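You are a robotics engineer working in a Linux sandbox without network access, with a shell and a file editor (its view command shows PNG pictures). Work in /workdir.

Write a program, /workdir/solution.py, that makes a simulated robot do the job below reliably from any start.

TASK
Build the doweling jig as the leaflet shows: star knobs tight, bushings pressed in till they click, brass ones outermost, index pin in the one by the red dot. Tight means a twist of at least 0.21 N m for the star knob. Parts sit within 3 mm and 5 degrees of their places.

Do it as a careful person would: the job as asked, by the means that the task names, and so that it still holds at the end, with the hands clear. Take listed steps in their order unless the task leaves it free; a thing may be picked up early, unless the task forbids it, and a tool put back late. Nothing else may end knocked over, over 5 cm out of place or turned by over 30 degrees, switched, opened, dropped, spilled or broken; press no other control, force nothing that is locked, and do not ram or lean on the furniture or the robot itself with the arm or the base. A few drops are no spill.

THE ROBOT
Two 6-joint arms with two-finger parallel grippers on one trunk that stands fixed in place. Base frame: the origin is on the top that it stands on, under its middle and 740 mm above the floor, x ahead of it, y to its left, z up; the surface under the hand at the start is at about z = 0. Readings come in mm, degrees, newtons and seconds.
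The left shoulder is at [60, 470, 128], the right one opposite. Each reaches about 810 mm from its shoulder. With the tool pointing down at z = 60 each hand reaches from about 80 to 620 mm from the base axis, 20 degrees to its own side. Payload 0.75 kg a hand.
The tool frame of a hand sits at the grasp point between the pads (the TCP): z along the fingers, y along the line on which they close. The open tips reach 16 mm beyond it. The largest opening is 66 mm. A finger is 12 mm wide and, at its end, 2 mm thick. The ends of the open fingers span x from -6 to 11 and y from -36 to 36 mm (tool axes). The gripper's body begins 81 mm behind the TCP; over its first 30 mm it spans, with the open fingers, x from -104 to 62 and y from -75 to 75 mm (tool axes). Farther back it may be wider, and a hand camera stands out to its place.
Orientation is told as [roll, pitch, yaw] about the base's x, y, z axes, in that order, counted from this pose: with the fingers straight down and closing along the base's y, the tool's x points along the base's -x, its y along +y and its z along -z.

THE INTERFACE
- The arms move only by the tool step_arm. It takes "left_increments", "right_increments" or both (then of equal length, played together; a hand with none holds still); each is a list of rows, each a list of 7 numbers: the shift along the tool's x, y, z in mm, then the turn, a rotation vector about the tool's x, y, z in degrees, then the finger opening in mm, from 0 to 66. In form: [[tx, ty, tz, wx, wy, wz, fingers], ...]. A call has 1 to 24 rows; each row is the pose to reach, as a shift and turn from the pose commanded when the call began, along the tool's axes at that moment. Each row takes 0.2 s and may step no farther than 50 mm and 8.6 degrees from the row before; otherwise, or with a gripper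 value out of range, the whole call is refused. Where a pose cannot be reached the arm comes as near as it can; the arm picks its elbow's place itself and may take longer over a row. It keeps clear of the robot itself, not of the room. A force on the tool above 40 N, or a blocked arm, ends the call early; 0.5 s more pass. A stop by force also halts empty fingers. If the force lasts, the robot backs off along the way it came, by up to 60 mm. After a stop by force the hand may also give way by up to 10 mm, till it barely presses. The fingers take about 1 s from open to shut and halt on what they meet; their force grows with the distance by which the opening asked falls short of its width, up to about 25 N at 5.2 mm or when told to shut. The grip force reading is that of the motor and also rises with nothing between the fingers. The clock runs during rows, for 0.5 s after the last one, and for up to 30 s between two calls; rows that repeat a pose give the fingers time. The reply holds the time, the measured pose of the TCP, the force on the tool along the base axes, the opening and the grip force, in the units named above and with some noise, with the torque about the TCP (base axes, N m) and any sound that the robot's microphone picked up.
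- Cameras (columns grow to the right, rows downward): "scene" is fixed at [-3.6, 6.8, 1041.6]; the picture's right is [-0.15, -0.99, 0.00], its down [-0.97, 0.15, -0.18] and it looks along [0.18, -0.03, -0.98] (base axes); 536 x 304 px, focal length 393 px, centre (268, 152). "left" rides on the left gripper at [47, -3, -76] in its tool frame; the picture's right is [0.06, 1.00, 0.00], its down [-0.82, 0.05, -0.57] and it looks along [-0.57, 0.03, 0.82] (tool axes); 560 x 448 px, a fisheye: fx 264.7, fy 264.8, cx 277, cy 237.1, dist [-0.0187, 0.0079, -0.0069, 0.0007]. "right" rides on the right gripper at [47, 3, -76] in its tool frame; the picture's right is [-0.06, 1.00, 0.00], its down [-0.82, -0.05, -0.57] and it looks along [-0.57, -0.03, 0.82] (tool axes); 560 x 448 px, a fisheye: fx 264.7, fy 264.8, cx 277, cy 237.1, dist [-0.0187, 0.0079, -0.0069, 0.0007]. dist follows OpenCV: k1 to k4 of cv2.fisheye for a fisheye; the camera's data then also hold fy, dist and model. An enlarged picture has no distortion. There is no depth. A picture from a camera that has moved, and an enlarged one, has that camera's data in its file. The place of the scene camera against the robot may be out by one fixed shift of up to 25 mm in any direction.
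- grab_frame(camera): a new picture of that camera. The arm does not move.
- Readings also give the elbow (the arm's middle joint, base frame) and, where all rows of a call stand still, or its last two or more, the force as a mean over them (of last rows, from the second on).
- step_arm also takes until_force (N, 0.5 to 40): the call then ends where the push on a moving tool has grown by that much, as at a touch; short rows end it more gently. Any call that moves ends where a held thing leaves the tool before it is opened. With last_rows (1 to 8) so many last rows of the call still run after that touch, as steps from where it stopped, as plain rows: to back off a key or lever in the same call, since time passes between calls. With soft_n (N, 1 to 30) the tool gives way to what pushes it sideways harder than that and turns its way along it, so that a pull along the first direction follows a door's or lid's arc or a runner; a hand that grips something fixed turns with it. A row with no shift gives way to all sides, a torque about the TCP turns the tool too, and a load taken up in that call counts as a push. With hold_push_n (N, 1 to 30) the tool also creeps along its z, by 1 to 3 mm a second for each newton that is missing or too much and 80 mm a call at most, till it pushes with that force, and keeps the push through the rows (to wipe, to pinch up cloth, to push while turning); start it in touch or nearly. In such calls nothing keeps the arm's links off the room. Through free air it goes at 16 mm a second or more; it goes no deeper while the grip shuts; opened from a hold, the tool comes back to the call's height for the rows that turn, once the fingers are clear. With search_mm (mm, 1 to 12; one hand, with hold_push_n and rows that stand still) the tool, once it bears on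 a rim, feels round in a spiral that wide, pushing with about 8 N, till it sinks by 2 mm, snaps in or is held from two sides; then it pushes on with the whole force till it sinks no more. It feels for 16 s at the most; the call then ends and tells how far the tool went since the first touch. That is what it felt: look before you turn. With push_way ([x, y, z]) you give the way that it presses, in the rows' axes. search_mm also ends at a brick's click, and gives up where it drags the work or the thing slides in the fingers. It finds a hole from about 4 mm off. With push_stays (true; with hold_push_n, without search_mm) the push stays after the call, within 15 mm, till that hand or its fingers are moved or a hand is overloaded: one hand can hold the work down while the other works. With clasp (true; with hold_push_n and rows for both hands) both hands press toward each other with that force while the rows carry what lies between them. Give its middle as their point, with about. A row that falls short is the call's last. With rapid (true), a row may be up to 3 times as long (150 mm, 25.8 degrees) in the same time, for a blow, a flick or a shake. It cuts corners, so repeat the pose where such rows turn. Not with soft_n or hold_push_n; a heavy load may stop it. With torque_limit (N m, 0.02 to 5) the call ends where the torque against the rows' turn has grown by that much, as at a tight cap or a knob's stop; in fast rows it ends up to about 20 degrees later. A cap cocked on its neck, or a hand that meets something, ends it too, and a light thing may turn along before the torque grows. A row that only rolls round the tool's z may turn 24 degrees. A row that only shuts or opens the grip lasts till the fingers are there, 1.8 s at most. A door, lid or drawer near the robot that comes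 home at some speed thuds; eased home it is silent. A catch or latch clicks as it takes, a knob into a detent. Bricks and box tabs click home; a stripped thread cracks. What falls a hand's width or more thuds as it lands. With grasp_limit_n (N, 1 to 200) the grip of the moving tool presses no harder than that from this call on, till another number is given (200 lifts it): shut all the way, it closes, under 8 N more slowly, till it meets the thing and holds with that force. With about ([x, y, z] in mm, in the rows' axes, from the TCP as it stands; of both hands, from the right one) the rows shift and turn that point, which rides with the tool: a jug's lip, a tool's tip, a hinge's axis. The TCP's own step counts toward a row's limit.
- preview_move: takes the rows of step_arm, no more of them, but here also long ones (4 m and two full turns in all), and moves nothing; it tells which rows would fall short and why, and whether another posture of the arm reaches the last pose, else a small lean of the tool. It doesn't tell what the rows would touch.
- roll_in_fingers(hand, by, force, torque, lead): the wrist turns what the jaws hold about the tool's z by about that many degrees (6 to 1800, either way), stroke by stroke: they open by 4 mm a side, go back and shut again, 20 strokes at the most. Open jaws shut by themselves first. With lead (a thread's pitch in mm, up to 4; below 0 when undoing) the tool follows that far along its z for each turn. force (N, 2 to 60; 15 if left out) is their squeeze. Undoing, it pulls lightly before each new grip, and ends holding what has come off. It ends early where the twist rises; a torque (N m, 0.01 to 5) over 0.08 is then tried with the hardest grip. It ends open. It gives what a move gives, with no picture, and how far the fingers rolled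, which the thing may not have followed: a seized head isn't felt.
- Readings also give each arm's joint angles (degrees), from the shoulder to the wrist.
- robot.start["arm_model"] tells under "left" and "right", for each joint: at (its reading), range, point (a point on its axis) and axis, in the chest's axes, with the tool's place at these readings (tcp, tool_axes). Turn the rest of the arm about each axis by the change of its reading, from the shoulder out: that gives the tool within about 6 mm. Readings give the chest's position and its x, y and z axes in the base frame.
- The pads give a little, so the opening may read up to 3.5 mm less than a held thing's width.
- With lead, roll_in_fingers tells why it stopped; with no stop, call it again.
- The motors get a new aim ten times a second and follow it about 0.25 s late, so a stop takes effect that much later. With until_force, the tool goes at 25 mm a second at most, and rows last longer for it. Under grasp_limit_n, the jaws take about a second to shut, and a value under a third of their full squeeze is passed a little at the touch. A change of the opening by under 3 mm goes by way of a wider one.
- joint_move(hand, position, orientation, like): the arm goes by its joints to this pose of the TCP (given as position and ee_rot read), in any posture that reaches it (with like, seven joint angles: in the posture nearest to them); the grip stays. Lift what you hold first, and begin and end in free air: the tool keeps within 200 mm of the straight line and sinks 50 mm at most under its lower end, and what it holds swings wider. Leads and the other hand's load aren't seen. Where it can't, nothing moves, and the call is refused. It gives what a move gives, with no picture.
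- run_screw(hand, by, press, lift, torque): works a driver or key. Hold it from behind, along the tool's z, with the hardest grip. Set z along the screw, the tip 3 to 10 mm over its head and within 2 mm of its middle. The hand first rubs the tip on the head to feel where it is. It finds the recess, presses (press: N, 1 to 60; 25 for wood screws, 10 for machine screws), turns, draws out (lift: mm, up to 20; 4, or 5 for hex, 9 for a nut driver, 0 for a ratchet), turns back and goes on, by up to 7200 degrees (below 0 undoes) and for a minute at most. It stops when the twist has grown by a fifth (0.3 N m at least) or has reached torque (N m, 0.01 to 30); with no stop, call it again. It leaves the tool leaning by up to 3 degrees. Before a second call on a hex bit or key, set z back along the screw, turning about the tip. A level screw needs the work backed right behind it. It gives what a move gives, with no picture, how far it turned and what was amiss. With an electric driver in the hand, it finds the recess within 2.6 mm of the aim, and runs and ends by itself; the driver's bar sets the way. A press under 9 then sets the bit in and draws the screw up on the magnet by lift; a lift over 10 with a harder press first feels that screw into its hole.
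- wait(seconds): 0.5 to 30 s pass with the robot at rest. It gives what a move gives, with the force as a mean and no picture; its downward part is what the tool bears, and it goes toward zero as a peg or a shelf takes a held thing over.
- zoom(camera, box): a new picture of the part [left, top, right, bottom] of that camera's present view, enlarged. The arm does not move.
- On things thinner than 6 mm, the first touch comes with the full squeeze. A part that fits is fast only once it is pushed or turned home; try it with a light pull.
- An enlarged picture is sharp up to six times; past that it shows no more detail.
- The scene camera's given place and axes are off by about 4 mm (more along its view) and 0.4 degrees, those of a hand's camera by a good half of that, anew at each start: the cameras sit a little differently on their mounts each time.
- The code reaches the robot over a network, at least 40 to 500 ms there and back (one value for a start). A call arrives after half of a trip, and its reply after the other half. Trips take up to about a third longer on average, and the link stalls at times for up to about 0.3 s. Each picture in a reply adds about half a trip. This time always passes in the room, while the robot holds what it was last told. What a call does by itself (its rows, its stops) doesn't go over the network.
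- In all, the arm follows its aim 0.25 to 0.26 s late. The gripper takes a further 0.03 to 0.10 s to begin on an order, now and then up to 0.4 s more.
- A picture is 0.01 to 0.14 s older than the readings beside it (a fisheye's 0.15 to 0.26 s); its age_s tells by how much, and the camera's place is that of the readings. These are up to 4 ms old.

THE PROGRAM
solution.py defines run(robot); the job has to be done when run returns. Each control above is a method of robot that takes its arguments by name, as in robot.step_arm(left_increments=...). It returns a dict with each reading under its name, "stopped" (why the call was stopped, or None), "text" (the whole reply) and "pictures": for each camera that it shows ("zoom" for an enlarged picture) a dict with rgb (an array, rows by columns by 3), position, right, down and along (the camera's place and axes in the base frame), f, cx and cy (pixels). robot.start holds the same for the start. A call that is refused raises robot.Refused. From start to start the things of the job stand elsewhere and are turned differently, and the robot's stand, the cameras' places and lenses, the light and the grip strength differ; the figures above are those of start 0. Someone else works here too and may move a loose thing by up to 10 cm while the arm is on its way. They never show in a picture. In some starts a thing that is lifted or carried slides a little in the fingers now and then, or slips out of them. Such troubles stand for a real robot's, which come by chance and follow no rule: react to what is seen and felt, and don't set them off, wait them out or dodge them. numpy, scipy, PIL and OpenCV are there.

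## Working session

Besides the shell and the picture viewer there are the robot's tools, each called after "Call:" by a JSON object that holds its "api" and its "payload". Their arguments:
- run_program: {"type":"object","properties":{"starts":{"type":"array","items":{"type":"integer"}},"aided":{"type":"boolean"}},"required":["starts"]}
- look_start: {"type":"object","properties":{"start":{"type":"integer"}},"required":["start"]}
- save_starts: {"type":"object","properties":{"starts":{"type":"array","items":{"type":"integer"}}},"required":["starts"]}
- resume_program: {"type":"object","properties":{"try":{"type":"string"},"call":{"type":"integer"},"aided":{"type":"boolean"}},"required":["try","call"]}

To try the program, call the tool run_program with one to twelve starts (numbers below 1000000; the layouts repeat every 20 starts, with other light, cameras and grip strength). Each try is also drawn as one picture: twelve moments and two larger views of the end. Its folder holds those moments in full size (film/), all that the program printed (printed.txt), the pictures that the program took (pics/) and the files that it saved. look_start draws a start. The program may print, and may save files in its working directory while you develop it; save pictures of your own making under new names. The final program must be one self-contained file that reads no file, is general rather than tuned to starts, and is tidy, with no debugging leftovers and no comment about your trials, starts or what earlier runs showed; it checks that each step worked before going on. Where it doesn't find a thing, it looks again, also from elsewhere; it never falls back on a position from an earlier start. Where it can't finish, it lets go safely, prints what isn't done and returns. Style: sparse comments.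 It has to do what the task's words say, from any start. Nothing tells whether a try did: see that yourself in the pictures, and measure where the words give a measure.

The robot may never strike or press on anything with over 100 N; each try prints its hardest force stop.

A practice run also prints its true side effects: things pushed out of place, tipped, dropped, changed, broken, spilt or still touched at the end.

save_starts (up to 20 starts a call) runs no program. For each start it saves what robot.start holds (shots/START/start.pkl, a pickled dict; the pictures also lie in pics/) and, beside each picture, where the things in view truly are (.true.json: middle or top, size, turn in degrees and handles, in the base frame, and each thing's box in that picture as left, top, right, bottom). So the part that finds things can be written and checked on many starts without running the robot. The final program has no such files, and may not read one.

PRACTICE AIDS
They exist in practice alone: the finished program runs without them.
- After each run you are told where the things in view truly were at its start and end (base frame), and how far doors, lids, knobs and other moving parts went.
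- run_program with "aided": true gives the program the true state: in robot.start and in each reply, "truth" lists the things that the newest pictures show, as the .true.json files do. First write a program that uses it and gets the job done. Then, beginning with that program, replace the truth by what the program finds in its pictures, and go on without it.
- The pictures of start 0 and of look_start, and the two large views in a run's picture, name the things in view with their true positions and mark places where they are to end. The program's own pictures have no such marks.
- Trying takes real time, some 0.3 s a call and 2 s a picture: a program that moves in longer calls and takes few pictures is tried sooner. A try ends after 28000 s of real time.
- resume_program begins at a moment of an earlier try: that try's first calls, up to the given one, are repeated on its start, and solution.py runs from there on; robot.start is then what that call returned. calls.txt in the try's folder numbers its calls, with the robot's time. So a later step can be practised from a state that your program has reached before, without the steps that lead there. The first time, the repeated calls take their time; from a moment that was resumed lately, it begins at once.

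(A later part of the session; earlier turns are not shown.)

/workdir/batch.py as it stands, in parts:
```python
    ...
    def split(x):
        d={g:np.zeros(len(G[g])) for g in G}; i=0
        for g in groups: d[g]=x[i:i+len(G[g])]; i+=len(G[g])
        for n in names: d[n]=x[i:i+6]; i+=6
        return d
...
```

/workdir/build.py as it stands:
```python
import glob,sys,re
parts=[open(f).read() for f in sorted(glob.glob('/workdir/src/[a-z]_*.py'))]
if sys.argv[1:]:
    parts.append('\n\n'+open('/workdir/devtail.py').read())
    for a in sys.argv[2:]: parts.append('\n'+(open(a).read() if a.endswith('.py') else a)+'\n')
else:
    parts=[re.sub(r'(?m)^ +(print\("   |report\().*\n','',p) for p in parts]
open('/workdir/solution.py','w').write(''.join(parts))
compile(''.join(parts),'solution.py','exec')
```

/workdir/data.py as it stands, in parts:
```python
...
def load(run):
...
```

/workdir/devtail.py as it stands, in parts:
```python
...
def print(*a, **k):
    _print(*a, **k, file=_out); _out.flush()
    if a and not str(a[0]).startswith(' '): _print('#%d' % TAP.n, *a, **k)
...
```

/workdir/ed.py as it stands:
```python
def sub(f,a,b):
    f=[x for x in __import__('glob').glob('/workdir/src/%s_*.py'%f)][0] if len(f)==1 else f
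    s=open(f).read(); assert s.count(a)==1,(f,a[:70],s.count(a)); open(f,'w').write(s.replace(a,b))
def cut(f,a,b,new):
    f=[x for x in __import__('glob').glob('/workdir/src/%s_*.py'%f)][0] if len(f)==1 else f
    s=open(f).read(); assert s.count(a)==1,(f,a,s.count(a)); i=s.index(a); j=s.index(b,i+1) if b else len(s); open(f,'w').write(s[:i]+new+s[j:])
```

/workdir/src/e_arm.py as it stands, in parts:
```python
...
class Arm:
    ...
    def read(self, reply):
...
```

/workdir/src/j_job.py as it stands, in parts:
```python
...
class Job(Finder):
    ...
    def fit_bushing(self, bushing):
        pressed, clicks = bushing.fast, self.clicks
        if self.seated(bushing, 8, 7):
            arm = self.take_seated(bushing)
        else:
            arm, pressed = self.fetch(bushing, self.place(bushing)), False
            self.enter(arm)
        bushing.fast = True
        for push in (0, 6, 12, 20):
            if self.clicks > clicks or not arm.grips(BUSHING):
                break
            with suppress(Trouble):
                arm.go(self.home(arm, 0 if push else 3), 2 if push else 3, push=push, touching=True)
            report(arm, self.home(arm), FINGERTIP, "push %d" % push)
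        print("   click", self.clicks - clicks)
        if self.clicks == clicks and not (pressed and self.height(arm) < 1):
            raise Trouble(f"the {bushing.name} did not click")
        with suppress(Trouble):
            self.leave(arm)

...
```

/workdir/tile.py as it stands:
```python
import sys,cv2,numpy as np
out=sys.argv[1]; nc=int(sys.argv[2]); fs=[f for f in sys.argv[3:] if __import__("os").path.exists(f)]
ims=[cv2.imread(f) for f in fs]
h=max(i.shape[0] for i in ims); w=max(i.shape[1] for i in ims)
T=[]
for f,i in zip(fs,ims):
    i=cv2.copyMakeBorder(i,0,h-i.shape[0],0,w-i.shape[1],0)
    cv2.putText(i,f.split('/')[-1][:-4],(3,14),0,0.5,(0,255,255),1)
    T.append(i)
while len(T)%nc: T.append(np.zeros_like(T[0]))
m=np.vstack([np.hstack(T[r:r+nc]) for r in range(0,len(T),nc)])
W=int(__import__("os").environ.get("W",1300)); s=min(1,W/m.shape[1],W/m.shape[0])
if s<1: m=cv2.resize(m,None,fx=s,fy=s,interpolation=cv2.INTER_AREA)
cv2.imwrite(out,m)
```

Call:
{"api": "run_program", "payload": {"starts": [214,215,216,217,218,219,222,224]}}

```text
start 214: the program ran to its end; ended at 1145 s after 494 calls; force stops 0; side effects: none; picture: runs/039_start214/film.png
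truly, at the start (base frame, mm): beech jig fence middle [285.0, 96.0, 26.0], turned 117.0 degrees; drilled jig plate middle [329.0, 435.0, 14.0], turned 92.0 degrees; index pin middle [465.0, -167.0, 24.0], turned 69.0 degrees; thick washer middle [240.0, 305.0, 24.0], turned -90.0 degrees; thick washer middle [240.0, 255.0, 24.0], turned -90.0 degrees; brass drill bushing middle [346.0, -159.0, 35.0], turned -100.0 degrees; steel drill bushing middle [295.0, -150.0, 35.0], turned -100.0 degrees; steel drill bushing middle [268.0, -297.0, 35.0], turned -100.0 degrees; steel drill bushing middle [337.0, -208.0, 35.0], turned -100.0 degrees; steel drill bushing middle [277.0, -248.0, 35.0], turned -100.0 degrees; brass drill bushing middle [286.0, -199.0, 35.0], turned -100.0 degrees; star knob middle [120.0, -40.0, 12.0], turned 91.0 degrees; star knob middle [125.0, -166.0, 12.0], turned 11.0 degrees; bushing block middle [307.0, -228.0, 18.0], turned -100.0 degrees; leaflet middle [562.0, 117.0, 133.0], turned -77.0 degrees
truly, at the end (base frame, mm): beech jig fence middle [230.0, 29.0, 26.0], turned 160.0 degrees; drilled jig plate middle [226.0, 19.0, 36.0], turned -20.0 degrees; index pin middle [145.0, 32.0, 44.0], turned 95.0 degrees; thick washer middle [129.0, 67.0, 44.0], turned -125.0 degrees; thick washer middle [331.0, -8.0, 44.0], turned -113.0 degrees; brass drill bushing middle [145.0, 32.0, 41.0], turned -75.0 degrees; steel drill bushing middle [235.0, -2.0, 41.0], turned -91.0 degrees; steel drill bushing middle [175.0, 21.0, 41.0], turned -66.0 degrees; steel drill bushing middle [265.0, -13.0, 41.0], turned -133.0 degrees; steel drill bushing middle [205.0, 9.0, 41.0], turned -86.0 degrees; brass drill bushing middle [295.0, -24.0, 41.0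], turned -104.0 degrees; star knob middle [128.0, 67.0, 58.0], turned -96.0 degrees; star knob middle [331.0, -8.0, 58.0], turned -91.0 degrees; bushing block middle [307.0, -228.0, 18.0], turned -100.0 degrees; leaflet middle [562.0, 117.0, 133.0], turned -77.0 degrees
#148 Trying again: the star knob has slid in the fingers.
#364 Trying again: the steel bushing did not click.
#372 Trying again: the steel bushing is not where it was.
#399 Trying again: the steel bushing did not click.
#415 Trying again: the steel bushing did not click.
#493 The jig is built.
#494 sim 1144 s real 1361 s cpu 63 s

start 215: the program ran to its end; ended at 939 s after 412 calls; force stops 0; side effects: none; picture: runs/039_start215/film.png
truly, at the start (base frame, mm): beech jig fence middle [261.0, -92.0, 26.0], turned -173.0 degrees; drilled jig plate middle [358.0, 317.0, 11.0], turned -102.0 degrees; index pin middle [473.0, -265.0, 24.0], turned 172.0 degrees; thick washer middle [190.0, 305.0, 24.0], turned -90.0 degrees; thick washer middle [190.0, 255.0, 24.0], turned -90.0 degrees; brass drill bushing middle [296.0, -185.0, 35.0], turned -90.0 degrees; steel drill bushing middle [244.0, -185.0, 35.0], turned -90.0 degrees; steel drill bushing middle [244.0, -335.0, 35.0], turned -90.0 degrees; steel drill bushing middle [296.0, -235.0, 35.0], turned -90.0 degrees; steel drill bushing middle [244.0, -285.0, 35.0], turned -90.0 degrees; brass drill bushing middle [244.0, -235.0, 35.0], turned -90.0 degrees; star knob middle [-8.0, -112.0, 12.0], turned -62.0 degrees; star knob middle [148.0, -269.0, 12.0], turned -78.0 degrees; small primed panel middle [339.0, 750.0, 78.0], turned -90.0 degrees; small primed panel middle [270.0, 750.0, 78.0], turned -90.0 degrees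; bushing block middle [270.0, -260.0, 18.0], turned -90.0 degrees
truly, at the end (base frame, mm): beech jig fence middle [215.0, -52.0, 26.0], turned -162.0 degrees; drilled jig plate middle [218.0, -63.0, 36.0], turned 18.0 degrees; index pin middle [147.0, -103.0, 44.0], turned -72.0 degrees; thick washer middle [112.0, -85.0, 44.0], turned -133.0 degrees; thick washer middle [318.0, -20.0, 44.0], turned -97.0 degrees; brass drill bushing middle [147.0, -103.0, 41.0], turned -12.0 degrees; steel drill bushing middle [178.0, -93.0, 41.0], turned -76.0 degrees; steel drill bushing middle [208.0, -84.0, 41.0], turned -51.0 degrees; steel drill bushing middle [269.0, -64.0, 41.0], turned -72.0 degrees; steel drill bushing middle [239.0, -74.0, 41.0], turned -72.0 degrees; brass drill bushing middle [300.0, -55.0, 41.0], turned -72.0 degrees; star knob middle [318.0, -20.0, 58.0], turned 148.0 degrees; star knob middle [112.0, -85.0, 58.0], turned 35.0 degrees; bushing block middle [271.0, -259.0, 18.0], turned -90.0 degrees
#126 Trying again: the star knob is not where it was.
#411 The jig is built.
#412 sim 939 s real 1064 s cpu 57 s

start 216: the program ran to its end; ended at 859 s after 420 calls; force stops 0; side effects: none; picture: runs/039_start216/film.png
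truly, at the start (base frame, mm): beech jig fence middle [278.0, 85.0, 26.0], turned 126.0 degrees; drilled jig plate middle [47.0, 191.0, 6.0], turned -92.0 degrees; index pin middle [338.0, -204.0, 29.0], turned -82.0 degrees; thick washer middle [190.0, 305.0, 24.0], turned -90.0 degrees; thick washer middle [190.0, 255.0, 24.0], turned -90.0 degrees; brass drill bushing middle [325.0, -105.0, 35.0], turned -82.0 degrees; steel drill bushing middle [273.0, -112.0, 35.0], turned -82.0 degrees; steel drill bushing middle [293.0, -261.0, 35.0], turned -82.0 degrees; steel drill bushing middle [332.0, -155.0, 35.0], turned -82.0 degrees; steel drill bushing middle [287.0, -211.0, 35.0], turned -82.0 degrees; brass drill bushing middle [280.0, -162.0, 35.0], turned -82.0 degrees; star knob middle [172.0, -85.0, 12.0], turned 114.0 degrees; star knob middle [124.0, -192.0, 12.0], turned 22.0 degrees; bushing block middle [309.0, -183.0, 18.0], turned -82.0 degrees; leaflet middle [523.0, 20.0, 133.0], turned -99.0 degrees
truly, at the end (base frame, mm): beech jig fence middle [230.0, 20.0, 26.0], turned 158.0 degrees; drilled jig plate middle [235.0, 30.0, 36.0], turned 158.0 degrees; index pin middle [315.0, 16.0, 44.0], turned -60.0 degrees; thick washer middle [330.0, -20.0, 44.0], turned -86.0 degrees; brass drill bushing middle [315.0, 15.0, 41.0], turned -67.0 degrees; steel drill bushing middle [256.0, 40.0, 41.0], turned -67.0 degrees; steel drill bushing middle [285.0, 27.0, 41.0], turned -47.0 degrees; steel drill bushing middle [196.0, 64.0, 41.0], turned -52.0 degrees; steel drill bushing middle [226.0, 52.0, 41.0], turned -68.0 degrees; brass drill bushing middle [167.0, 76.0, 41.0], turned -67.0 degrees; star knob middle [330.0, -20.0, 58.0], turned -32.0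 degrees; star knob middle [130.0, 61.0, 58.0], turned -70.0 degrees; bushing block middle [309.0, -183.0, 18.0], turned -82.0 degrees; small primed panel middle [340.0, 750.0, 78.0], turned -90.0 degrees; small primed panel middle [270.0, 750.0, 78.0], turned -90.0 degrees
#194 Trying again: the star knob is not where it was.
#419 The jig is built.
#420 sim 859 s real 1025 s cpu 57 s

start 217: the program ran to its end; ended at 855 s after 396 calls; force stops 0; side effects: none; picture: runs/039_start217/film.png
truly, at the start (base frame, mm): beech jig fence middle [292.0, -57.0, 26.0], turned 95.0 degrees; drilled jig plate middle [189.0, 336.0, 14.0], turned -10.0 degrees; index pin middle [380.0, -347.0, 24.0], turned -96.0 degrees; thick washer middle [190.0, 255.0, 24.0], turned -90.0 degrees; thick washer middle [190.0, 205.0, 24.0], turned -90.0 degrees; brass drill bushing middle [268.0, -249.0, 35.0], turned -83.0 degrees; steel drill bushing middle [217.0, -255.0, 35.0], turned -83.0 degrees; steel drill bushing middle [234.0, -404.0, 35.0], turned -83.0 degrees; steel drill bushing middle [274.0, -299.0, 35.0], turned -83.0 degrees; steel drill bushing middle [228.0, -355.0, 35.0], turned -83.0 degrees; brass drill bushing middle [222.0, -305.0, 35.0], turned -83.0 degrees; star knob middle [190.0, -63.0, 12.0], turned -126.0 degrees; star knob middle [86.0, -274.0, 12.0], turned 118.0 degrees; small primed panel middle [339.0, 700.0, 78.0], turned -90.0 degrees; small primed panel middle [270.0, 700.0, 78.0], turned -90.0 degrees; bushing block middle [251.0, -327.0, 18.0], turned -83.0 degrees
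truly, at the end (base frame, mm): beech jig fence middle [248.0, 32.0, 26.0], turned 159.0 degrees; drilled jig plate middle [244.0, 22.0, 36.0], turned -21.0 degrees; index pin middle [163.0, 35.0, 44.0], turned -18.0 degrees; thick washer middle [147.0, 70.0, 44.0], turned -104.0 degrees; thick washer middle [349.0, -7.0, 44.0], turned -91.0 degrees; brass drill bushing middle [163.0, 35.0, 41.0], turned -51.0 degrees; steel drill bushing middle [253.0, 1.0, 41.0], turned -66.0 degrees; steel drill bushing middle [193.0, 24.0, 41.0], turned -44.0 degrees; steel drill bushing middle [283.0, -11.0, 41.0], turned -43.0 degrees; steel drill bushing middle [223.0, 12.0, 41.0], turned -47.0 degrees; brass drill bushing middle [313.0, -22.0, 41.0], turned -81.0 degrees; star knob middle [349.0, -7.0, 58.0], turned 89.0 degrees; star knob middle [147.0, 70.0, 58.0], turned 53.0 degrees; bushing block middle [251.0, -327.0, 18.0], turned -83.0 degrees; small primed panel middle [339.0, 700.0, 78.0], turned -90.0 degrees; small primed panel middle [270.0, 700.0, 78.0], turned -90.0 degrees
#74 Trying again: the plate has slid in the fingers.
#395 The jig is built.
#396 sim 855 s real 1033 s cpu 48 s

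start 218: the program ran to its end; ended at 1106 s after 481 calls; force stops 0; side effects: none; picture: runs/039_start218/film.png
truly, at the start (base frame, mm): beech jig fence middle [259.0, -19.0, 26.0], turned -117.0 degrees; drilled jig plate middle [274.0, 311.0, 15.0], turned -73.0 degrees; index pin middle [322.0, -179.0, 24.0], turned 81.0 degrees; thick washer middle [140.0, 305.0, 24.0], turned -90.0 degrees; thick washer middle [140.0, 255.0, 24.0], turned -90.0 degrees; brass drill bushing middle [238.0, -197.0, 35.0], turned -90.0 degrees; steel drill bushing middle [186.0, -197.0, 35.0], turned -90.0 degrees; steel drill bushing middle [185.0, -347.0, 35.0], turned -90.0 degrees; steel drill bushing middle [238.0, -247.0, 35.0], turned -90.0 degrees; steel drill bushing middle [186.0, -297.0, 35.0], turned -90.0 degrees; brass drill bushing middle [186.0, -247.0, 35.0], turned -90.0 degrees; star knob middle [4.0, -187.0, 12.0], turned -19.0 degrees; star knob middle [105.0, -336.0, 12.0], turned -82.0 degrees; bushing block middle [212.0, -272.0, 18.0], turned -90.0 degrees; small primed panel middle [290.0, 750.0, 78.0], turned -90.0 degrees; small primed panel middle [220.0, 750.0, 78.0], turned -90.0 degrees
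truly, at the end (base frame, mm): beech jig fence middle [226.0, -42.0, 26.0], turned -163.0 degrees; drilled jig plate middle [230.0, -54.0, 36.0], turned 17.0 degrees; index pin middle [158.0, -92.0, 44.0], turned 155.0 degrees; thick washer middle [123.0, -74.0, 44.0], turned -155.0 degrees; thick washer middle [330.0, -12.0, 44.0], turned -81.0 degrees; brass drill bushing middle [158.0, -92.0, 41.0], turned -35.0 degrees; steel drill bushing middle [250.0, -65.0, 41.0], turned -95.0 degrees; steel drill bushing middle [188.0, -83.0, 41.0], turned -59.0 degrees; steel drill bushing middle [280.0, -56.0, 41.0], turned -96.0 degrees; steel drill bushing middle [219.0, -74.0, 41.0], turned -81.0 degrees; brass drill bushing middle [311.0, -47.0, 41.0], turned -98.0 degrees; star knob middle [330.0, -12.0, 58.0], turned -154.0 degrees; star knob middle [123.0, -73.0, 58.0], turned 28.0 degrees; bushing block middle [213.0, -270.0, 18.0], turned -90.0 degrees; small primed panel middle [290.0, 750.0, 78.0], turned -90.0 degrees; small primed panel middle [220.0, 750.0, 78.0], turned -90.0 degrees
#115 Trying again: the left arm fell short of [124. -80.  91.].
#134 Trying again: the star knob is not where it was.
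#159 Trying again: the star knob has slid in the fingers.
#480 The jig is built.
#481 sim 1106 s real 1284 s cpu 58 s

start 219: the program ran to its end; ended at 830 s after 376 calls; force stops 0; side effects: none; picture: runs/039_start219/film.png
truly, at the start (base frame, mm): beech jig fence middle [410.0, 108.0, 26.0], turned -90.0 degrees; drilled jig plate middle [324.0, 325.0, 16.0], turned -90.0 degrees; index pin middle [381.0, -352.0, 24.0], turned -96.0 degrees; thick washer middle [240.0, 305.0, 24.0], turned -90.0 degrees; thick washer middle [240.0, 255.0, 24.0], turned -90.0 degrees; brass drill bushing middle [326.0, -231.0, 35.0], turned -90.0 degrees; steel drill bushing middle [274.0, -231.0, 35.0], turned -90.0 degrees; steel drill bushing middle [274.0, -381.0, 35.0], turned -90.0 degrees; steel drill bushing middle [326.0, -281.0, 35.0], turned -90.0 degrees; steel drill bushing middle [274.0, -331.0, 35.0], turned -90.0 degrees; brass drill bushing middle [274.0, -281.0, 35.0], turned -90.0 degrees; star knob middle [184.0, -64.0, 12.0], turned -102.0 degrees; star knob middle [142.0, -232.0, 12.0], turned -137.0 degrees; leaflet middle [589.0, 129.0, 133.0], turned -82.0 degrees; bushing block middle [300.0, -306.0, 18.0], turned -90.0 degrees
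truly, at the end (base frame, mm): beech jig fence middle [236.0, 20.0, 26.0], turned -21.0 degrees; drilled jig plate middle [232.0, 9.0, 36.0], turned -20.0 degrees; index pin middle [151.0, 22.0, 44.0], turned -17.0 degrees; thick washer middle [135.0, 57.0, 44.0], turned -125.0 degrees; thick washer middle [337.0, -18.0, 44.0], turned -111.0 degrees; brass drill bushing middle [151.0, 22.0, 41.0], turned -50.0 degrees; steel drill bushing middle [241.0, -12.0, 41.0], turned -66.0 degrees; steel drill bushing middle [181.0, 11.0, 41.0], turned -42.0 degrees; steel drill bushing middle [271.0, -23.0, 41.0], turned -43.0 degrees; steel drill bushing middle [211.0, 0.0, 41.0], turned -45.0 degrees; brass drill bushing middle [301.0, -34.0, 41.0], turned -80.0 degrees; star knob middle [338.0, -18.0, 58.0], turned 149.0 degrees; star knob middle [135.0, 58.0, 58.0], turned 53.0 degrees; bushing block middle [301.0, -306.0, 18.0], turned -90.0 degrees; small primed panel middle [320.0, 750.0, 78.0], turned -90.0 degrees; small primed panel middle [389.0, 750.0, 78.0], turned -90.0 degrees
#375 The jig is built.
#376 sim 830 s real 965 s cpu 47 s

start 222: the program ran to its end; ended at 837 s after 426 calls; force stops 0; side effects: none; picture: runs/039_start222/film.png
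truly, at the start (base frame, mm): beech jig fence middle [272.0, 52.0, 26.0], turned -90.0 degrees; drilled jig plate middle [365.0, 222.0, 14.0], turned -100.0 degrees; index pin middle [434.0, -247.0, 24.0], turned 72.0 degrees; thick washer middle [240.0, 305.0, 24.0], turned -90.0 degrees; thick washer middle [240.0, 255.0, 24.0], turned -90.0 degrees; brass drill bushing middle [302.0, -167.0, 35.0], turned -88.0 degrees; steel drill bushing middle [250.0, -169.0, 35.0], turned -88.0 degrees; steel drill bushing middle [256.0, -319.0, 35.0], turned -88.0 degrees; steel drill bushing middle [304.0, -217.0, 35.0], turned -88.0 degrees; steel drill bushing middle [254.0, -269.0, 35.0], turned -88.0 degrees; brass drill bushing middle [252.0, -219.0, 35.0], turned -88.0 degrees; star knob middle [190.0, -95.0, 12.0], turned -148.0 degrees; star knob middle [50.0, -180.0, 12.0], turned -82.0 degrees; bushing block middle [279.0, -243.0, 18.0], turned -88.0 degrees; leaflet middle [560.0, 102.0, 133.0], turned -88.0 degrees
truly, at the end (base frame, mm): beech jig fence middle [240.0, 24.0, 26.0], turned -21.0 degrees; drilled jig plate middle [236.0, 14.0, 36.0], turned -21.0 degrees; index pin middle [155.0, 27.0, 44.0], turned 123.0 degrees; thick washer middle [139.0, 62.0, 44.0], turned -156.0 degrees; thick washer middle [340.0, -15.0, 44.0], turned -135.0 degrees; brass drill bushing middle [155.0, 27.0, 41.0], turned -50.0 degrees; steel drill bushing middle [215.0, 4.0, 41.0], turned -90.0 degrees; steel drill bushing middle [245.0, -7.0, 41.0], turned -41.0 degrees; steel drill bushing middle [275.0, -18.0, 41.0], turned -66.0 degrees; steel drill bushing middle [185.0, 15.0, 41.0], turned -42.0 degrees; brass drill bushing middle [305.0, -30.0, 41.0],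 turned -81.0 degrees; star knob middle [340.0, -14.0, 58.0], turned 88.0 degrees; star knob middle [139.0, 62.0, 58.0], turned 111.0 degrees; bushing block middle [279.0, -242.0, 18.0], turned -88.0 degrees; small primed panel middle [320.0, 750.0, 78.0], turned -90.0 degrees; small primed panel middle [390.0, 750.0, 78.0], turned -90.0 degrees
#66 Trying again: the left arm stopped in row 8 (left hand): the held thing left the tool; the commanded pose is now the measured one.
#84 Trying again: the left arm stopped in row 9 (left hand): the held thing left the tool; the commanded pose is now the measured one.
#222 Trying again: the star knob has slid in the fingers.
#425 The jig is built.
#426 sim 837 s real 1002 s cpu 51 s

start 224: the program ran to its end; ended at 871 s after 415 calls; force stops 0; side effects: none; picture: runs/039_start224/film.png
truly, at the start (base frame, mm): beech jig fence middle [191.0, 17.0, 26.0], turned -112.0 degrees; drilled jig plate middle [287.0, 370.0, 13.0], turned -77.0 degrees; index pin middle [328.0, -264.0, 24.0], turned -19.0 degrees; thick washer middle [140.0, 305.0, 24.0], turned -90.0 degrees; thick washer middle [140.0, 255.0, 24.0], turned -90.0 degrees; brass drill bushing middle [240.0, -160.0, 35.0], turned -89.0 degrees; steel drill bushing middle [188.0, -160.0, 35.0], turned -89.0 degrees; steel drill bushing middle [189.0, -310.0, 35.0], turned -89.0 degrees; steel drill bushing middle [240.0, -210.0, 35.0], turned -89.0 degrees; steel drill bushing middle [189.0, -260.0, 35.0], turned -89.0 degrees; brass drill bushing middle [188.0, -210.0, 35.0], turned -89.0 degrees; star knob middle [65.0, -129.0, 12.0], turned -166.0 degrees; star knob middle [92.0, -262.0, 12.0], turned -144.0 degrees; leaflet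 middle [448.0, -4.0, 133.0], turned -95.0 degrees; bushing block middle [214.0, -235.0, 18.0], turned -89.0 degrees
truly, at the end (base frame, mm): beech jig fence middle [196.0, 17.0, 26.0], turned -32.0 degrees; drilled jig plate middle [190.0, 8.0, 36.0], turned -31.0 degrees; index pin middle [113.0, 36.0, 44.0], turned 125.0 degrees; thick washer middle [103.0, 74.0, 44.0], turned -114.0 degrees; thick washer middle [288.0, -39.0, 44.0], turned -100.0 degrees; brass drill bushing middle [113.0, 36.0, 41.0], turned -67.0 degrees; steel drill bushing middle [140.0, 19.0, 41.0], turned -80.0 degrees; steel drill bushing middle [195.0, -14.0, 41.0], turned -61.0 degrees; steel drill bushing middle [222.0, -31.0, 41.0], turned -80.0 degrees; steel drill bushing middle [167.0, 3.0, 41.0], turned -80.0 degrees; brass drill bushing middle [249.0, -47.0, 41.0], turned -110.0 degrees; star knob middle [288.0, -39.0, 58.0], turned 90.0 degrees; star knob middle [104.0, 74.0, 58.0], turned 25.0 degrees; bushing block middle [214.0, -235.0, 18.0], turned -90.0 degrees; small primed panel middle [290.0, 750.0, 78.0], turned -90.0 degrees; small primed panel middle [220.0, 750.0, 78.0], turned -90.0 degrees
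#414 The jig is built.
#415 sim 871 s real 1061 s cpu 50 s
```

```bash
cd /workdir; sed -n '/step 9 /,/step 12/p' runs/039_start214/detail.txt | grep -v trial | cut -c1-160 | head -120; grep -h -E "overlook cost|cross room|fell short" runs/039_*/detail.txt | head -30; grep -h -c "click 1" runs/039_*/detail.txt | xargs; grep -h "tight after" runs/039_*/detail.txt | awk '{print $3}' | xargs
```

```text
 == step 9 fit_bushing call 318 t 761
  #320 match bushing block ok  q0.84 n103 s3 b27 / q0.94 n103 s5 b34 [-0.4 -0.1  0.2]
  #321 match steel bushing ok  q0.87 n252 s1 b101 / q0.87 n251 s0 b100 [ 0.3  0.4 -0. ]
  #328 match steel bushing ok  q0.76 n350 s1 b107 / q0.76 n350 s1 b106 [-0.5  0.5  0. ] grip [4.8 0.2 9.7] tilt 0.3
  #330 match plate ok  q0.95 n267 s1 b63 [ 0.1 -0.1  0.2]
  #332 match steel bushing ok  q0.90 n233 s1 b87 [-0.  -0.1  0.2] grip [4.9 0.2 9.6] tilt 0.6
  #332 match plate ok  q0.97 n169 s3 b20 [-0.1  0.1 -0.1]
  #335 aimed [0.3 0.5 6.3] [-0.6 -0.5  0.1] F [ 1.   2.1 -2.2] w 16.1
  #336 dipped [-0.5 -0.9 -3.2] [-0.5  0.6 -0.1] F [ 0.2 -2.2  3.2] w 16.1
  #337 push 0 [-0.8 -1.1  1.8] [ 0.1  0.7 -0.1] F [-1.1 -2.5  3.9] w 16.1
  #338 step_arm: heard: snap
  #338 push 6 [-0.5 -1.   1. ] [-0.   0.2 -0.1] F [ 4.1 17.1  1.7] w 16.1
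   click 1
 == step 10 fit_bushing call 340 t 810
  #342 match bushing block ok  q1.00 n102 s3 b11 [ 0.3 -0.3 -0.4]
  #343 match steel bushing ok  q0.93 n245 s0 b103 [ 0.2  0.1 -0. ]
  #349 match steel bushing ok  q0.79 n312 s0 b87 / q0.79 n312 s0 b87 [ 0.1 -0.1 -0.3] grip [2.5 0.2 9.9] tilt 1.2
  #351 match plate ok  q0.94 n253 s0 b55 [ 0.1 -0.3  0.1]
  #353 match steel bushing ok  q0.87 n212 s0 b69 / q0.87 n213 s0 b69 [-0.  -0.   0.1] grip [2.6 0.3 9.8] tilt 1.3
  #353 match plate ok  q0.95 n176 s1 b21 [-0.1 -0.1 -0.1]
  #357 aimed [-0.  1.  9.] [-0.5 -0.2 -0.1] F [-0.6 -0.5  0.6] w 15.0
  #358 dipped [0.3 0.8 0.2] [-0.4  0.5 -0. ] F [ -5.2 -11.4  10.3] w 15.0
  #359 wiggled [-0.3  0.4 -1.4] [-0.5  0.7 -0.3] F [0.  2.8 9.7] w 15.0
  #360 wiggled [-0.   0.9 -2.3] [-0.4  0.6 -0. ] F [ 0.8  0.9 11.5] w 15.0
  #361 push 0 [0.2 1.5 9.7] [ 0.2 -0.6 -0.1] F [3.5 6.1 3.1] w 15.0
  #362 push 6 [-0.5 -0.4 -2.4] [ 0.   0.2 -0.3] F [-0.1 -0.4 11.2] w 15.0
  #363 push 12 [-0.5 -0.2 -2.4] [ 0.   0.2 -0.1] F [-2.5 -6.  -2.1] w 14.7
  #364 push 20 [-0.3  0.1 -2.4] [ 0.1  0.1 -0.1] F [-2.8 -6.8  0.1] w 14.7
   click 0
Trying again: the steel bushing did not click.
  #371 match plate ok  q0.96 n112 s1 b6 [ 0.3  0.8 -0. ]
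  #372 match steel bushing BAD q0.12 n252 s1 b13 / q0.20 n310 s4 b26 [0. 0. 0.]
Trying again: the steel bushing is not where it was.
  #379 match steel bushing ok  q0.88 n232 s4 b97 [-0.4 -0.1 -0.6]
  #381 match steel bushing ok  q0.96 n225 s1 b106 [-0.1 -0.1 -0.3]
  #388 match steel bushing BAD q0.69 n273 s0 b61 / q0.69 n273 s0 b61 [0. 0. 0.] grip [3.9 0.2 7. ] tilt 20.7
  #388 match steel bushing ok  q0.69 n273 s0 b61 / q0.69 n273 s0 b61 [-0.1 -0.2 -0. ] grip [4.1 0.2 7. ] tilt 20.9
  #390 match plate ok  q0.84 n125 s3 b18 / q0.84 n125 s0 b19 [-0.2  0.8  0. ]
  #392 match steel bushing ok  q0.79 n206 s1 b58 / q0.80 n207 s0 b60 [0.  0.  0.1] grip [4.2 0.2 6.9] tilt 21.0
  #392 match plate ok  q1.00 n36 s2 b0 [-0.1 -0.2  0. ]
  #394 aimed [0.1 0.4 5.3] [-0.1 -0.6 -0.4] F [2.2 3.5 1.1] w 15.0
  #395 dipped [-0.9 -1.6 -7.1] [ 0.7  0.6 -0. ] F [ -9.5 -16.7  -0.3] w 15.0
  #396 push 0 [-0.6 -0.9  2.1] [0.2 0.2 0.2] F [12.8 21.6 -1.2] w 15.0
  #397 push 6 [-0.4 -1.1  1.9] [-0.   0.2 -0. ] F [ 5.5  8.2 18.2] w 15.0
  #398 push 12 [-0.4 -0.8  1.9] [ 0.1  0.5 -0.1] F [-1.6 -3.9 16.8] w 15.0
  #399 push 20 [-0.4 -0.7  1.9] [-0.2 -0.1  0.1] F [-0.5 -1.2  9.5] w 15.0
   click 0
Trying again: the steel bushing did not click.
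  #406 match plate ok  q0.97 n114 s0 b5 [ 0.1  0.3 -0. ]
  #407 match steel bushing ok  q0.89 n304 s6 b127 [-0.7 -0.6 -0.9]
  #412 push 0 [-0.4  0.2  2.3] [0.  0.1 0. ] F [-2.9  7.2 -3.4] w 15.0
  #413 push 6 [-0.7 -0.6  2. ] [0.  0.  0.1] F [ 2.5 -6.3 16.2] w 15.0
  #414 push 12 [-0.5 -0.3  2.1] [0.  0.  0.1] F [-1.   2.4 15.2] w 15.0
  #415 push 20 [-0.5 -0.3  2. ] [0.1 0.  0.1] F [ 1.8 -5.2 22.4] w 15.0
   click 0
Trying again: the steel bushing did not click.
  #421 match plate ok  q0.97 n110 s0 b6 [ 0.2 -0.1  0.1]
  #422 match steel bushing ok  q0.90 n294 s1 b122 [ 0.2  0.1 -0.8]
  #427 push 0 [-0.1  0.5  3.5] [0.  0.1 0. ] F [-2.9  8.5 -4.6] w 15.0
  #428 push 6 [-0.4  0.1  1.6] [ 0.   0.1 -0.1] F [ 3.5 -9.8 13.6] w 15.0
  #429 push 12 [-0.2  0.2  1.7] [0.  0.  0.1] F [ 0.1  2.  13.8] w 15.0
  #430 step_arm: heard: snap
  #430 push 20 [-0.2  0.1  1.6] [ 0.  -0.1 -0. ] F [ 3.8 -8.9 22.4] w 15.0
   click 1
 == step 11 fit_bushing call 432 t 1012
  #435 match bushing block ok  q0.97 n123 s2 b18 [ 0.2  0.3 -0.4]
  #436 match brass bushing ok  q0.84 n303 s2 b123 / q0.85 n303 s2 b123 [0.2 0.  0.5]
  #446 match brass bushing ok  q0.71 n313 s0 b70 / q0.71 n313 s0 b70 [-0.3 -0.1 -0.3] grip [3.6 0.2 8.5] tilt 0.0
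  #448 match plate ok  q0.96 n159 s0 b16 [0.1 0.1 0.1]
  #450 match brass bushing ok  q0.86 n225 s0 b64 / q0.84 n226 s0 b66 [-0. -0.  0.] grip [3.6 0.2 8.5] tilt 0.1
  #450 match plate ok  q0.87 n172 s1 b22 [ 0.   0.1 -0.1]
  #450 aimed [0.5 1.1 8.1] [ 0.1 -0.8  0.2] F [3.1 7.2 2.7] w 15.0
  #451 dipped [-0.2 -0.4 -5.8] [0.3 0.7 0.2] F [-0.8 -1.8  2.7] w 15.0
  #452 push 0 [-0.5  0.2  1.8] [0.1 0.2 0.1] F [ 9.6 17.7 -0.9] w 15.0
  #453 push 6 [-0.4  0.1  1.4] [0.  0.1 0.1] F [2.8 7.5 1.7] w 15.0
  #454 step_arm: heard: snap
  #454 push 12 [-0.1 -0.  -0.9] [0.  0.  0.1] F [ 1.9  3.4 16.3] w 15.0
   click 1
 == step 12 fit_bushing call 456 t 1066
Trying again: the left arm fell short of [124. -80.  91.].
   overlook cost 156
6 6 6 6 6 6 6 6
1719 1717 1718 1719 1720 1717 1714 1714 1717 1721 1717 1712 1714 1717 1713 1714
```

```bash
cd /workdir; python - <<'E'
import glob,re,collections
for r in ('034','038','039'):
  for d in sorted(glob.glob(f'runs/{r}_start*')):
    s=open(d+'/detail.txt').read()
    out=[]
    for m in re.finditer(r'push (\d+) \[(.*?)\] \[.*?\] F \[(.*?)\] w (\S+)\n   click (\d)',s):
        out.append('%s:%s h%.1f F%.0f'%(m[1],m[5],float(m[2].split()[2]),float(m[3].split()[2])))
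    print(d[-3:],' | '.join(out))
E
python tile.py view/a.png 4 runs/039_start214/fit0353.jpg runs/039_start214/fit0371.jpg runs/039_start214/fit0372.jpg runs/039_start214/fit0379.jpg runs/039_start214/fit0392.jpg runs/039_start214/fit0406.jpg runs/039_start214/fit0407.jpg runs/039_start214/fit0422.jpg
```

```text
198 6:1 h0.8 F14 | 6:1 h0.3 F10 | 6:1 h0.5 F13 | 6:1 h0.3 F7 | 6:1 h0.0 F14 | 6:1 h0.5 F11
199 6:1 h0.5 F16 | 6:1 h0.4 F10 | 6:1 h1.0 F15 | 0:1 h0.7 F6 | 6:1 h0.2 F12 | 0:1 h1.0 F6
200 6:1 h0.6 F11 | 6:1 h0.6 F16 | 6:1 h0.6 F13 | 6:1 h0.7 F14 | 6:1 h0.3 F14 | 6:1 h0.5 F9
201 6:1 h0.4 F16 | 6:1 h0.5 F15 | 6:1 h0.9 F16 | 6:1 h0.4 F12 | 6:1 h0.2 F14 | 6:1 h0.2 F13
202 
203 6:1 h0.6 F13 | 6:1 h0.4 F15 | 6:1 h0.5 F12 | 6:1 h0.7 F12 | 6:1 h0.0 F13 | 6:1 h1.9 F13
204 
205 0:1 h0.5 F7 | 12:1 h-0.1 F18 | 6:1 h0.5 F13 | 6:1 h0.5 F15 | 6:1 h0.3 F12 | 6:1 h0.2 F13
206 6:1 h0.5 F14 | 6:1 h0.3 F12 | 6:1 h0.5 F14 | 6:1 h0.5 F17 | 12:1 h-0.5 F14 | 6:1 h0.5 F12
207 6:1 h0.6 F16 | 6:1 h0.7 F10 | 6:1 h0.6 F9 | 6:1 h0.5 F13 | 6:1 h0.2 F14 | 6:1 h0.7 F17
208 6:1 h0.7 F18 | 6:1 h0.6 F16 | 0:1 h0.6 F7 | 6:1 h0.7 F9 | 6:1 h0.0 F9 | 6:1 h0.6 F16
209 6:1 h1.1 F13 | 6:1 h0.8 F10 | 6:1 h0.8 F15 | 6:1 h0.6 F15 | 12:1 h-0.0 F17 | 6:1 h1.4 F12
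210 0:1 h0.6 F5 | 6:1 h0.2 F5 | 6:1 h0.2 F14 | 6:1 h0.3 F12 | 6:1 h0.1 F14 | 6:1 h0.3 F14
211 6:1 h0.1 F14 | 6:1 h0.3 F15 | 12:1 h-1.0 F13 | 6:1 h0.3 F13 | 6:1 h0.2 F0 | 0:1 h0.6 F2
212 6:1 h0.4 F3 | 6:1 h0.2 F11 | 6:1 h0.3 F14 | 6:1 h-0.5 F13 | 6:1 h-0.9 F16 | 6:1 h-0.1 F8
213 6:1 h0.8 F3 | 6:1 h0.9 F15 | 6:1 h0.7 F14 | 6:1 h0.4 F12 | 0:1 h1.2 F9 | 6:1 h0.7 F15
214 6:1 h0.1 F14 | 6:1 h-0.7 F12 | 6:1 h1.0 F2 | 20:0 h-2.4 F0 | 20:0 h1.9 F10 | 20:0 h2.0 F22 | 20:1 h1.6 F22 | 12:1 h-0.9 F16 | 6:1 h1.0 F7
215 6:1 h0.5 F12 | 6:1 h0.5 F14 | 6:1 h0.7 F15 | 6:1 h0.7 F14 | 6:1 h0.3 F14 | 6:1 h0.2 F11
216 6:1 h0.6 F4 | 6:1 h0.0 F1 | 6:1 h0.0 F15 | 6:1 h0.3 F15 | 0:1 h2.0 F5 | 6:1 h0.1 F7
217 6:1 h0.8 F15 | 6:1 h0.5 F13 | 6:1 h0.8 F15 | 6:1 h0.4 F14 | 6:1 h0.6 F0 | 6:1 h0.9 F4
218 6:1 h0.7 F11 | 6:1 h0.3 F8 | 6:1 h0.7 F5 | 6:1 h0.4 F14 | 6:1 h-0.3 F9 | 0:1 h1.6 F9
219 6:1 h0.8 F16 | 6:1 h0.8 F2 | 6:1 h0.8 F12 | 6:1 h0.7 F14 | 6:1 h0.1 F12 | 6:1 h0.8 F16
222 6:1 h0.9 F14 | 0:1 h0.9 F10 | 6:1 h1.0 F12 | 6:1 h0.5 F10 | 6:1 h0.0 F12 | 6:1 h0.9 F12
224 6:1 h0.9 F2 | 6:1 h0.7 F11 | 6:1 h0.7 F15 | 6:1 h0.7 F14 | 6:1 h0.1 F12 | 12:1 h0.0 F13
```

View /workdir/view/a.png

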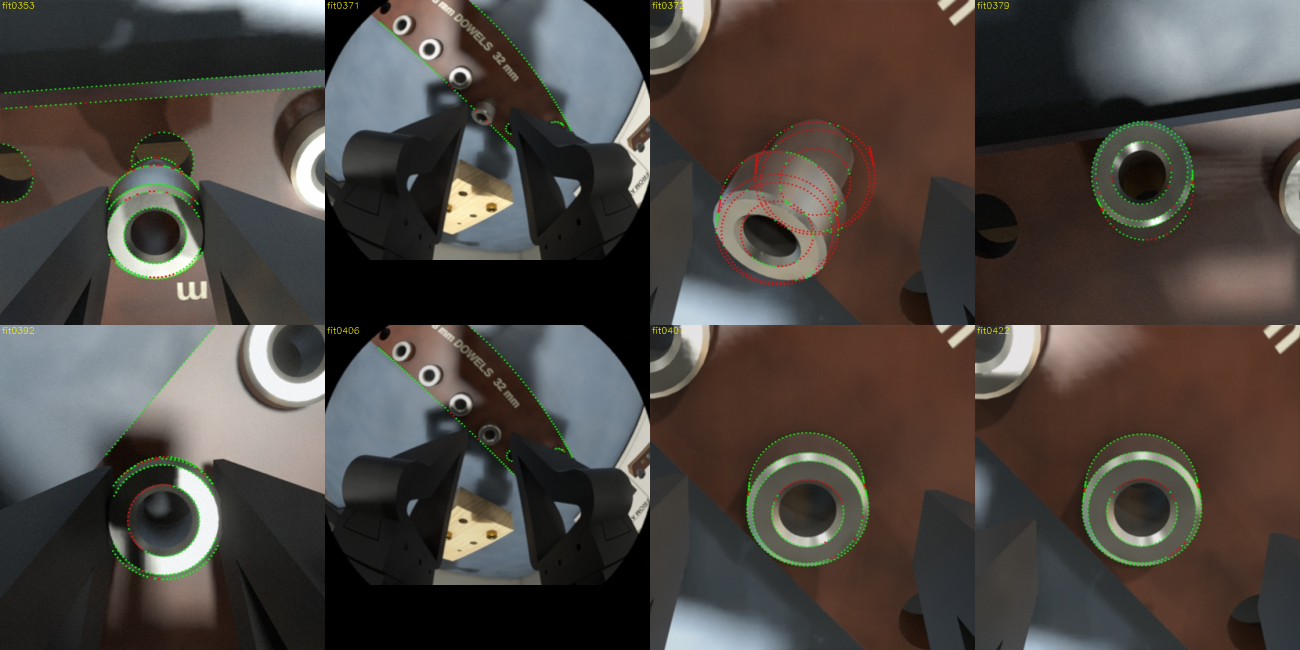

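```bash
cd /workdir; grep -n -B12 -A22 "fell short" runs/039_start218/detail.txt | grep -v trial | cut -c1-170; grep -l "overlook cost" runs/039_*/detail.txt; grep -B6 -A8 "overlook cost" runs/039_*/detail.txt -h | cut -c1-150
```

```text
122-  #96 match plate ok  q0.89 n299 s2 b50 [ 0.2  0.3 -0. ]
123-  #98 match washer ok  q0.97 n221 s0 b74 [-0.  0.  0.] grip [ 3.8  0.1 11.5] tilt 0.5
124-  #98 match plate ok  q0.97 n183 s3 b40 [-0.1  0.3  0.5]
125-  #99 aimed [ 0.7 -1.   9.8] [ 0.1 -0.6 -0. ] F [-3.3  7.4 -1.6] w 22.0
126-  #100 dipped [ 0.2  0.2 -5.5] [-0.1  0.6  0. ] F [ 0.6 -1.7  4.4] w 21.5
127-  #101 down [ 0.3 -0.1 -1.9] [-0.2  0.7  0.1] F [-10.4  17.4   2.6] w 21.5
128-  #104 match plate ok  q0.83 n276 s1 b51 / q0.82 n276 s1 b50 [ 0.4 -0.1 -0.3]
129-  #105 match washer ok  q0.83 n204 s9 b72 [-0.2 -0.1 -1.3]
130-   height -0.7
131- == step 4 fit_washer call 105 t 234
132-  #107 match washer ok  q0.90 n284 s1 b120 [-0.  -0.3  0.4]
133-  #114 match washer ok  q0.90 n256 s1 b77 [ 0.3 -0.   0.6] grip [ 4.   0.1 10.4] tilt 1.3
134:Trying again: the left arm fell short of [124. -80.  91.].
135-  #119 match plate ok  q0.89 n189 s7 b29 [0.2 0.6 1. ]
136-  #121 match washer ok  q0.76 n219 s42 b52 / q0.97 n217 s1 b70 [-0.3 -0.4 -2.8] grip [ 3.5  0.2 13.2] tilt 0.5
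137-  #121 match plate ok  q0.91 n192 s4 b38 [ 0.5 -0.1 -0.2]
138-  #125 aimed [ 0.6 -0.2  2.5] [-0.9 -0.2  0.1] F [-0.7 13.1 -2.3] w 21.2
139-  #126 dipped [-1.1  0.8 -8. ] [-0.   0.4  0.3] F [-1.8  9.3  1.3] w 21.2
140-  #127 down [-1.   0.8  0. ] [-0.   0.4  0.3] F [-0.8  5.7 -0.7] w 21.2
141-  #130 match plate ok  q0.88 n215 s1 b49 / q0.87 n215 s0 b49 [-0.   0.3  0.2]
142-  #131 match washer ok  q0.67 n199 s7 b58 [-0.6  0.4 -0.3]
143-   height -0.1
144- == step 5 fit_knob call 131 t 287
145-  #134 match star knob BAD q0.11 n249 s0 b11 / q0.14 n253 s2 b13 [0. 0. 0.]
146-Trying again: the star knob is not where it was.
runs/039_start224/detail.txt
  #37 trial bushing q0.87 n37 s1 b13
   pockets [0.0, 0.91, 0.45, 0.93, 0.77, 0.93, 0.89, 0.87] [0.0, 0.0, 0.12, 0.0, 0.03, 0.03, 0.29, 0.01] [0.0, 0.07, 0.14, 0.03, 0.11, 0.37, 0.47, 0.0
  #39 trial star knob q0.82 n170 s9 b61
  #39 trial star knob q0.80 n173 s14 b59
  #39 trial star knob q0.81 n171 s5 b60
  #41 trial index pin q0.97 n70 s0 b26
   overlook cost 156
  #43 trial star knob q0.74 n153 s4 b55
  #43 trial star knob q0.74 n153 s6 b55
  #43 trial star knob q0.76 n155 s14 b55
  found [('bushing', [218, -233, 36]), ('fence', [194, 18, 30]), ('plate', [290, 371, 20]), ('washer ', [143, 280, 10]), ('index p', [333, -262, 47]),
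 == step 1 lay_fence call 43 t 101
   site 4463 [202.  16.] -30 cost 74 low 31 high 106 left 553 right 538
  #46 match fence ok  q0.97 n186 s1 b27 [ 0.7 -0.3 -0.5]
  #51 match fence ok  q0.91 n225 s1 b35 [-0.2 -0.5 -0. ] grip [ 2.3  0.  -6.7] tilt 0.4
```

```bash
cd /workdir; sed -n '/step 2 /,/step 3 /p' runs/039_start222/detail.txt | grep -v trial | cut -c1-170 | head -70
```

```text
 == step 2 fit_plate call 57 t 120
  #59 match plate ok  q0.94 n266 s1 b74 [-0.1  0.5 -0. ]
   dot 0.33 0.08
  #61 match plate ok  q0.99 n238 s4 b70 [0.5 0.6 0.5]
  #66 step_arm STOP: stopped in row 8 (left hand): the held thing left the tool; the commanded pose is now the measured one
Trying again: the left arm stopped in row 8 (left hand): the held thing left the tool; the commanded pose is now the measured one.
  #73 match plate ok  q1.00 n232 s1 b85 [-0.1  0.3 -0.2]
   dot 0.43 0.09
  #75 match plate ok  q0.99 n238 s1 b70 [ 0.2  0.2 -0.4]
  #83 match plate ok  q0.96 n271 s0 b81 [ 0.4  0.2 -0. ] grip [3.8 0.  1.4] tilt 0.2
   stud view [120. 110. -40.] shown 1.00 cost 50
  #84 step_arm STOP: stopped in row 9 (left hand): the held thing left the tool; the commanded pose is now the measured one
Trying again: the left arm stopped in row 9 (left hand): the held thing left the tool; the commanded pose is now the measured one.
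  #91 match plate ok  q0.98 n232 s0 b60 [ 0.4 -0.1 -0.1]
   dot 0.44 0.10
  #93 match plate ok  q1.00 n237 s1 b70 [ 0.1  0.4 -0.2]
  #99 match plate ok  q0.98 n261 s3 b80 [-1.3  0.3  0.4] grip [4.2 0.1 5.2] tilt 0.2
   stud view [120. 110. -40.] shown 1.00 cost 50
  #101 match fence ok  q0.88 n145 s3 b38 / q0.86 n145 s1 b37 [-0.  -0.4 -0. ]
   stud view [60. 80.  0.] shown 0.83 cost 55
  #103 match fence ok  q0.85 n146 s2 b38 / q0.85 n144 s1 b38 [ 0.1  0.3 -0.1]
  #105 match plate ok  q0.97 n261 s0 b78 [-0. -0. -0.] grip [4.2 0.1 5.2] tilt 0.1
  #107 match plate ok  q1.00 n261 s0 b82 [ 0. -0.  0.] grip [4.2 0.1 5.1] tilt 0.2
  #108 aimed [ 0.4 -1.4  8.4] [ 0.7 -0.5 -0.2] F [ 2.1 -4.6 -3.5] w 57.6
  #109 dipped [ 0.   0.  -4.1] [-0.4  0.4 -0. ] F [-2.2  4.5  1.1] w 57.6
  #110 down [ 0.5 -1.2  0.6] [-0.3  0.1 -0. ] F [ 4.  -7.7  9.6] w 57.6
  #113 match plate ok  q1.00 n221 s9 b59 [ 0.8 -1.1  0.9]
   height 0.1
 == step 3 fit_washer call 113 t 224
```

```bash
cd /workdir; python - <<'E'
import pickle,numpy as np
np.set_printoptions(suppress=True,precision=1,linewidth=200)
L=pickle.load(open('runs/039_start218/log.pkl','rb'))
for n in range(113,120):
    name,k,e=L[n]
    if 'left_position' in e:
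        rows=k.get('left_increments')
        print(n,name,len(rows) if rows else '',np.array(rows[-1]) if rows else '',e['left_position'],e['left_ee_rot'],e['left_contact_force'],e['left_joint angles'],e['left_elbow'],e['t'])
print(L[115][2]['text'][:300])
E
```

```text
113 step_arm 6 [ -3.1   1.1 -17.2   0.1  -0.6  -0.2   0. ] [144.4, 300.2, 49.0] [1.2, -0.2, -58.7] [0.5, -0.1, -7.2] [64.8, -20.6, 0.0, 147.7, -1.6, 52.8, 7.1] [39.1, 515.0, 430.0] 254.2
115 step_arm 17 [-312.1 -215.2  -28.1    0.8    0.5   24.6    0. ] [124.2, -78.5, 77.8] [0.9, 1.0, -83.0] [-2.2, 20.1, -1.9] [83.6, 45.7, 0.0, 47.6, -0.9, 87.7, 0.7] [88.1, 215.0, 295.0] 259.3
116 wait   [124.2, -78.7, 77.8] [0.9, 0.9, -83.0] [-2.5, 18.1, -1.4] [83.7, 45.7, 0.0, 47.6, -0.9, 87.7, 0.7] [88.1, 215.0, 295.0] 260.6
117 step_arm 7 [  2.    1.7 -23.9  -0.    0.9  -0.9   0. ] [124.0, -77.3, 100.4] [0.9, 1.6, -82.6] [-3.2, 23.3, -4.7] [83.7, 45.8, 0.0, 43.2, -0.9, 92.6, 1.0] [88.1, 215.0, 295.0] 262.9
118 step_arm 11 [-2.2 -3.4 12.7 -0.9 -0.9 45.8  0. ] [123.5, -81.0, 88.2] [0.6, 1.2, -127.8] [-0.8, 4.5, 0.3] [83.9, 45.7, 0.0, 45.6, -1.3, 89.2, -44.0] [87.0, 215.0, 295.1] 266.1
t: 259.3
left_position: [124.2, -78.5, 77.8]
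left_ee_rot: [0.9, 1.0, -83.0]
left_contact_force: [-2.2, 20.1, -1.9]
left_mean force: [-2.01, 20.81, -2.62]
left_moment: [0.21, 0.04, 0.02]
left_gripper_width: 21.2
left_grip_force: 32.8
left_joint angles: [83.6, 45.7, 0.0, 47.6, -0.9, 87.7, 0.7]
left_el
```

```bash
cd /workdir; grep -h -o "heard: .*" runs/03[2-9]_*/detail.txt | sort | uniq -c; grep -c "thud" runs/03[489]_*/detail.txt | grep -v ":0"; ls runs/039_start222 | grep -v -E "^(fit|ck_)"; grep -B1 -h "tight after" runs/03[89]_*/detail.txt | grep step | awk '{print $2}' | xargs
```

```text
    132 heard: snap
calls.txt
detail.txt
film
film.png
log.pkl
pics
printed.txt
solution.py
0.37 0.37 0.41 0.36 0.40 0.35 0.37 0.37 0.35 0.35 0.37 0.38 0.40 0.36 0.38 0.41 0.40 0.36 0.44 0.38 0.35 0.35 0.35 0.36 0.44 0.42 0.38 0.40 0.42 0.39 0.41 0.36
```

```bash
cd /workdir; python - <<'E'
from ed import *
sub('j','for push in (0, 6, 12, 20):','for push in (0, 6, 12, 20, 26):')
E
python build.py dev
```

```text
(no output)
```

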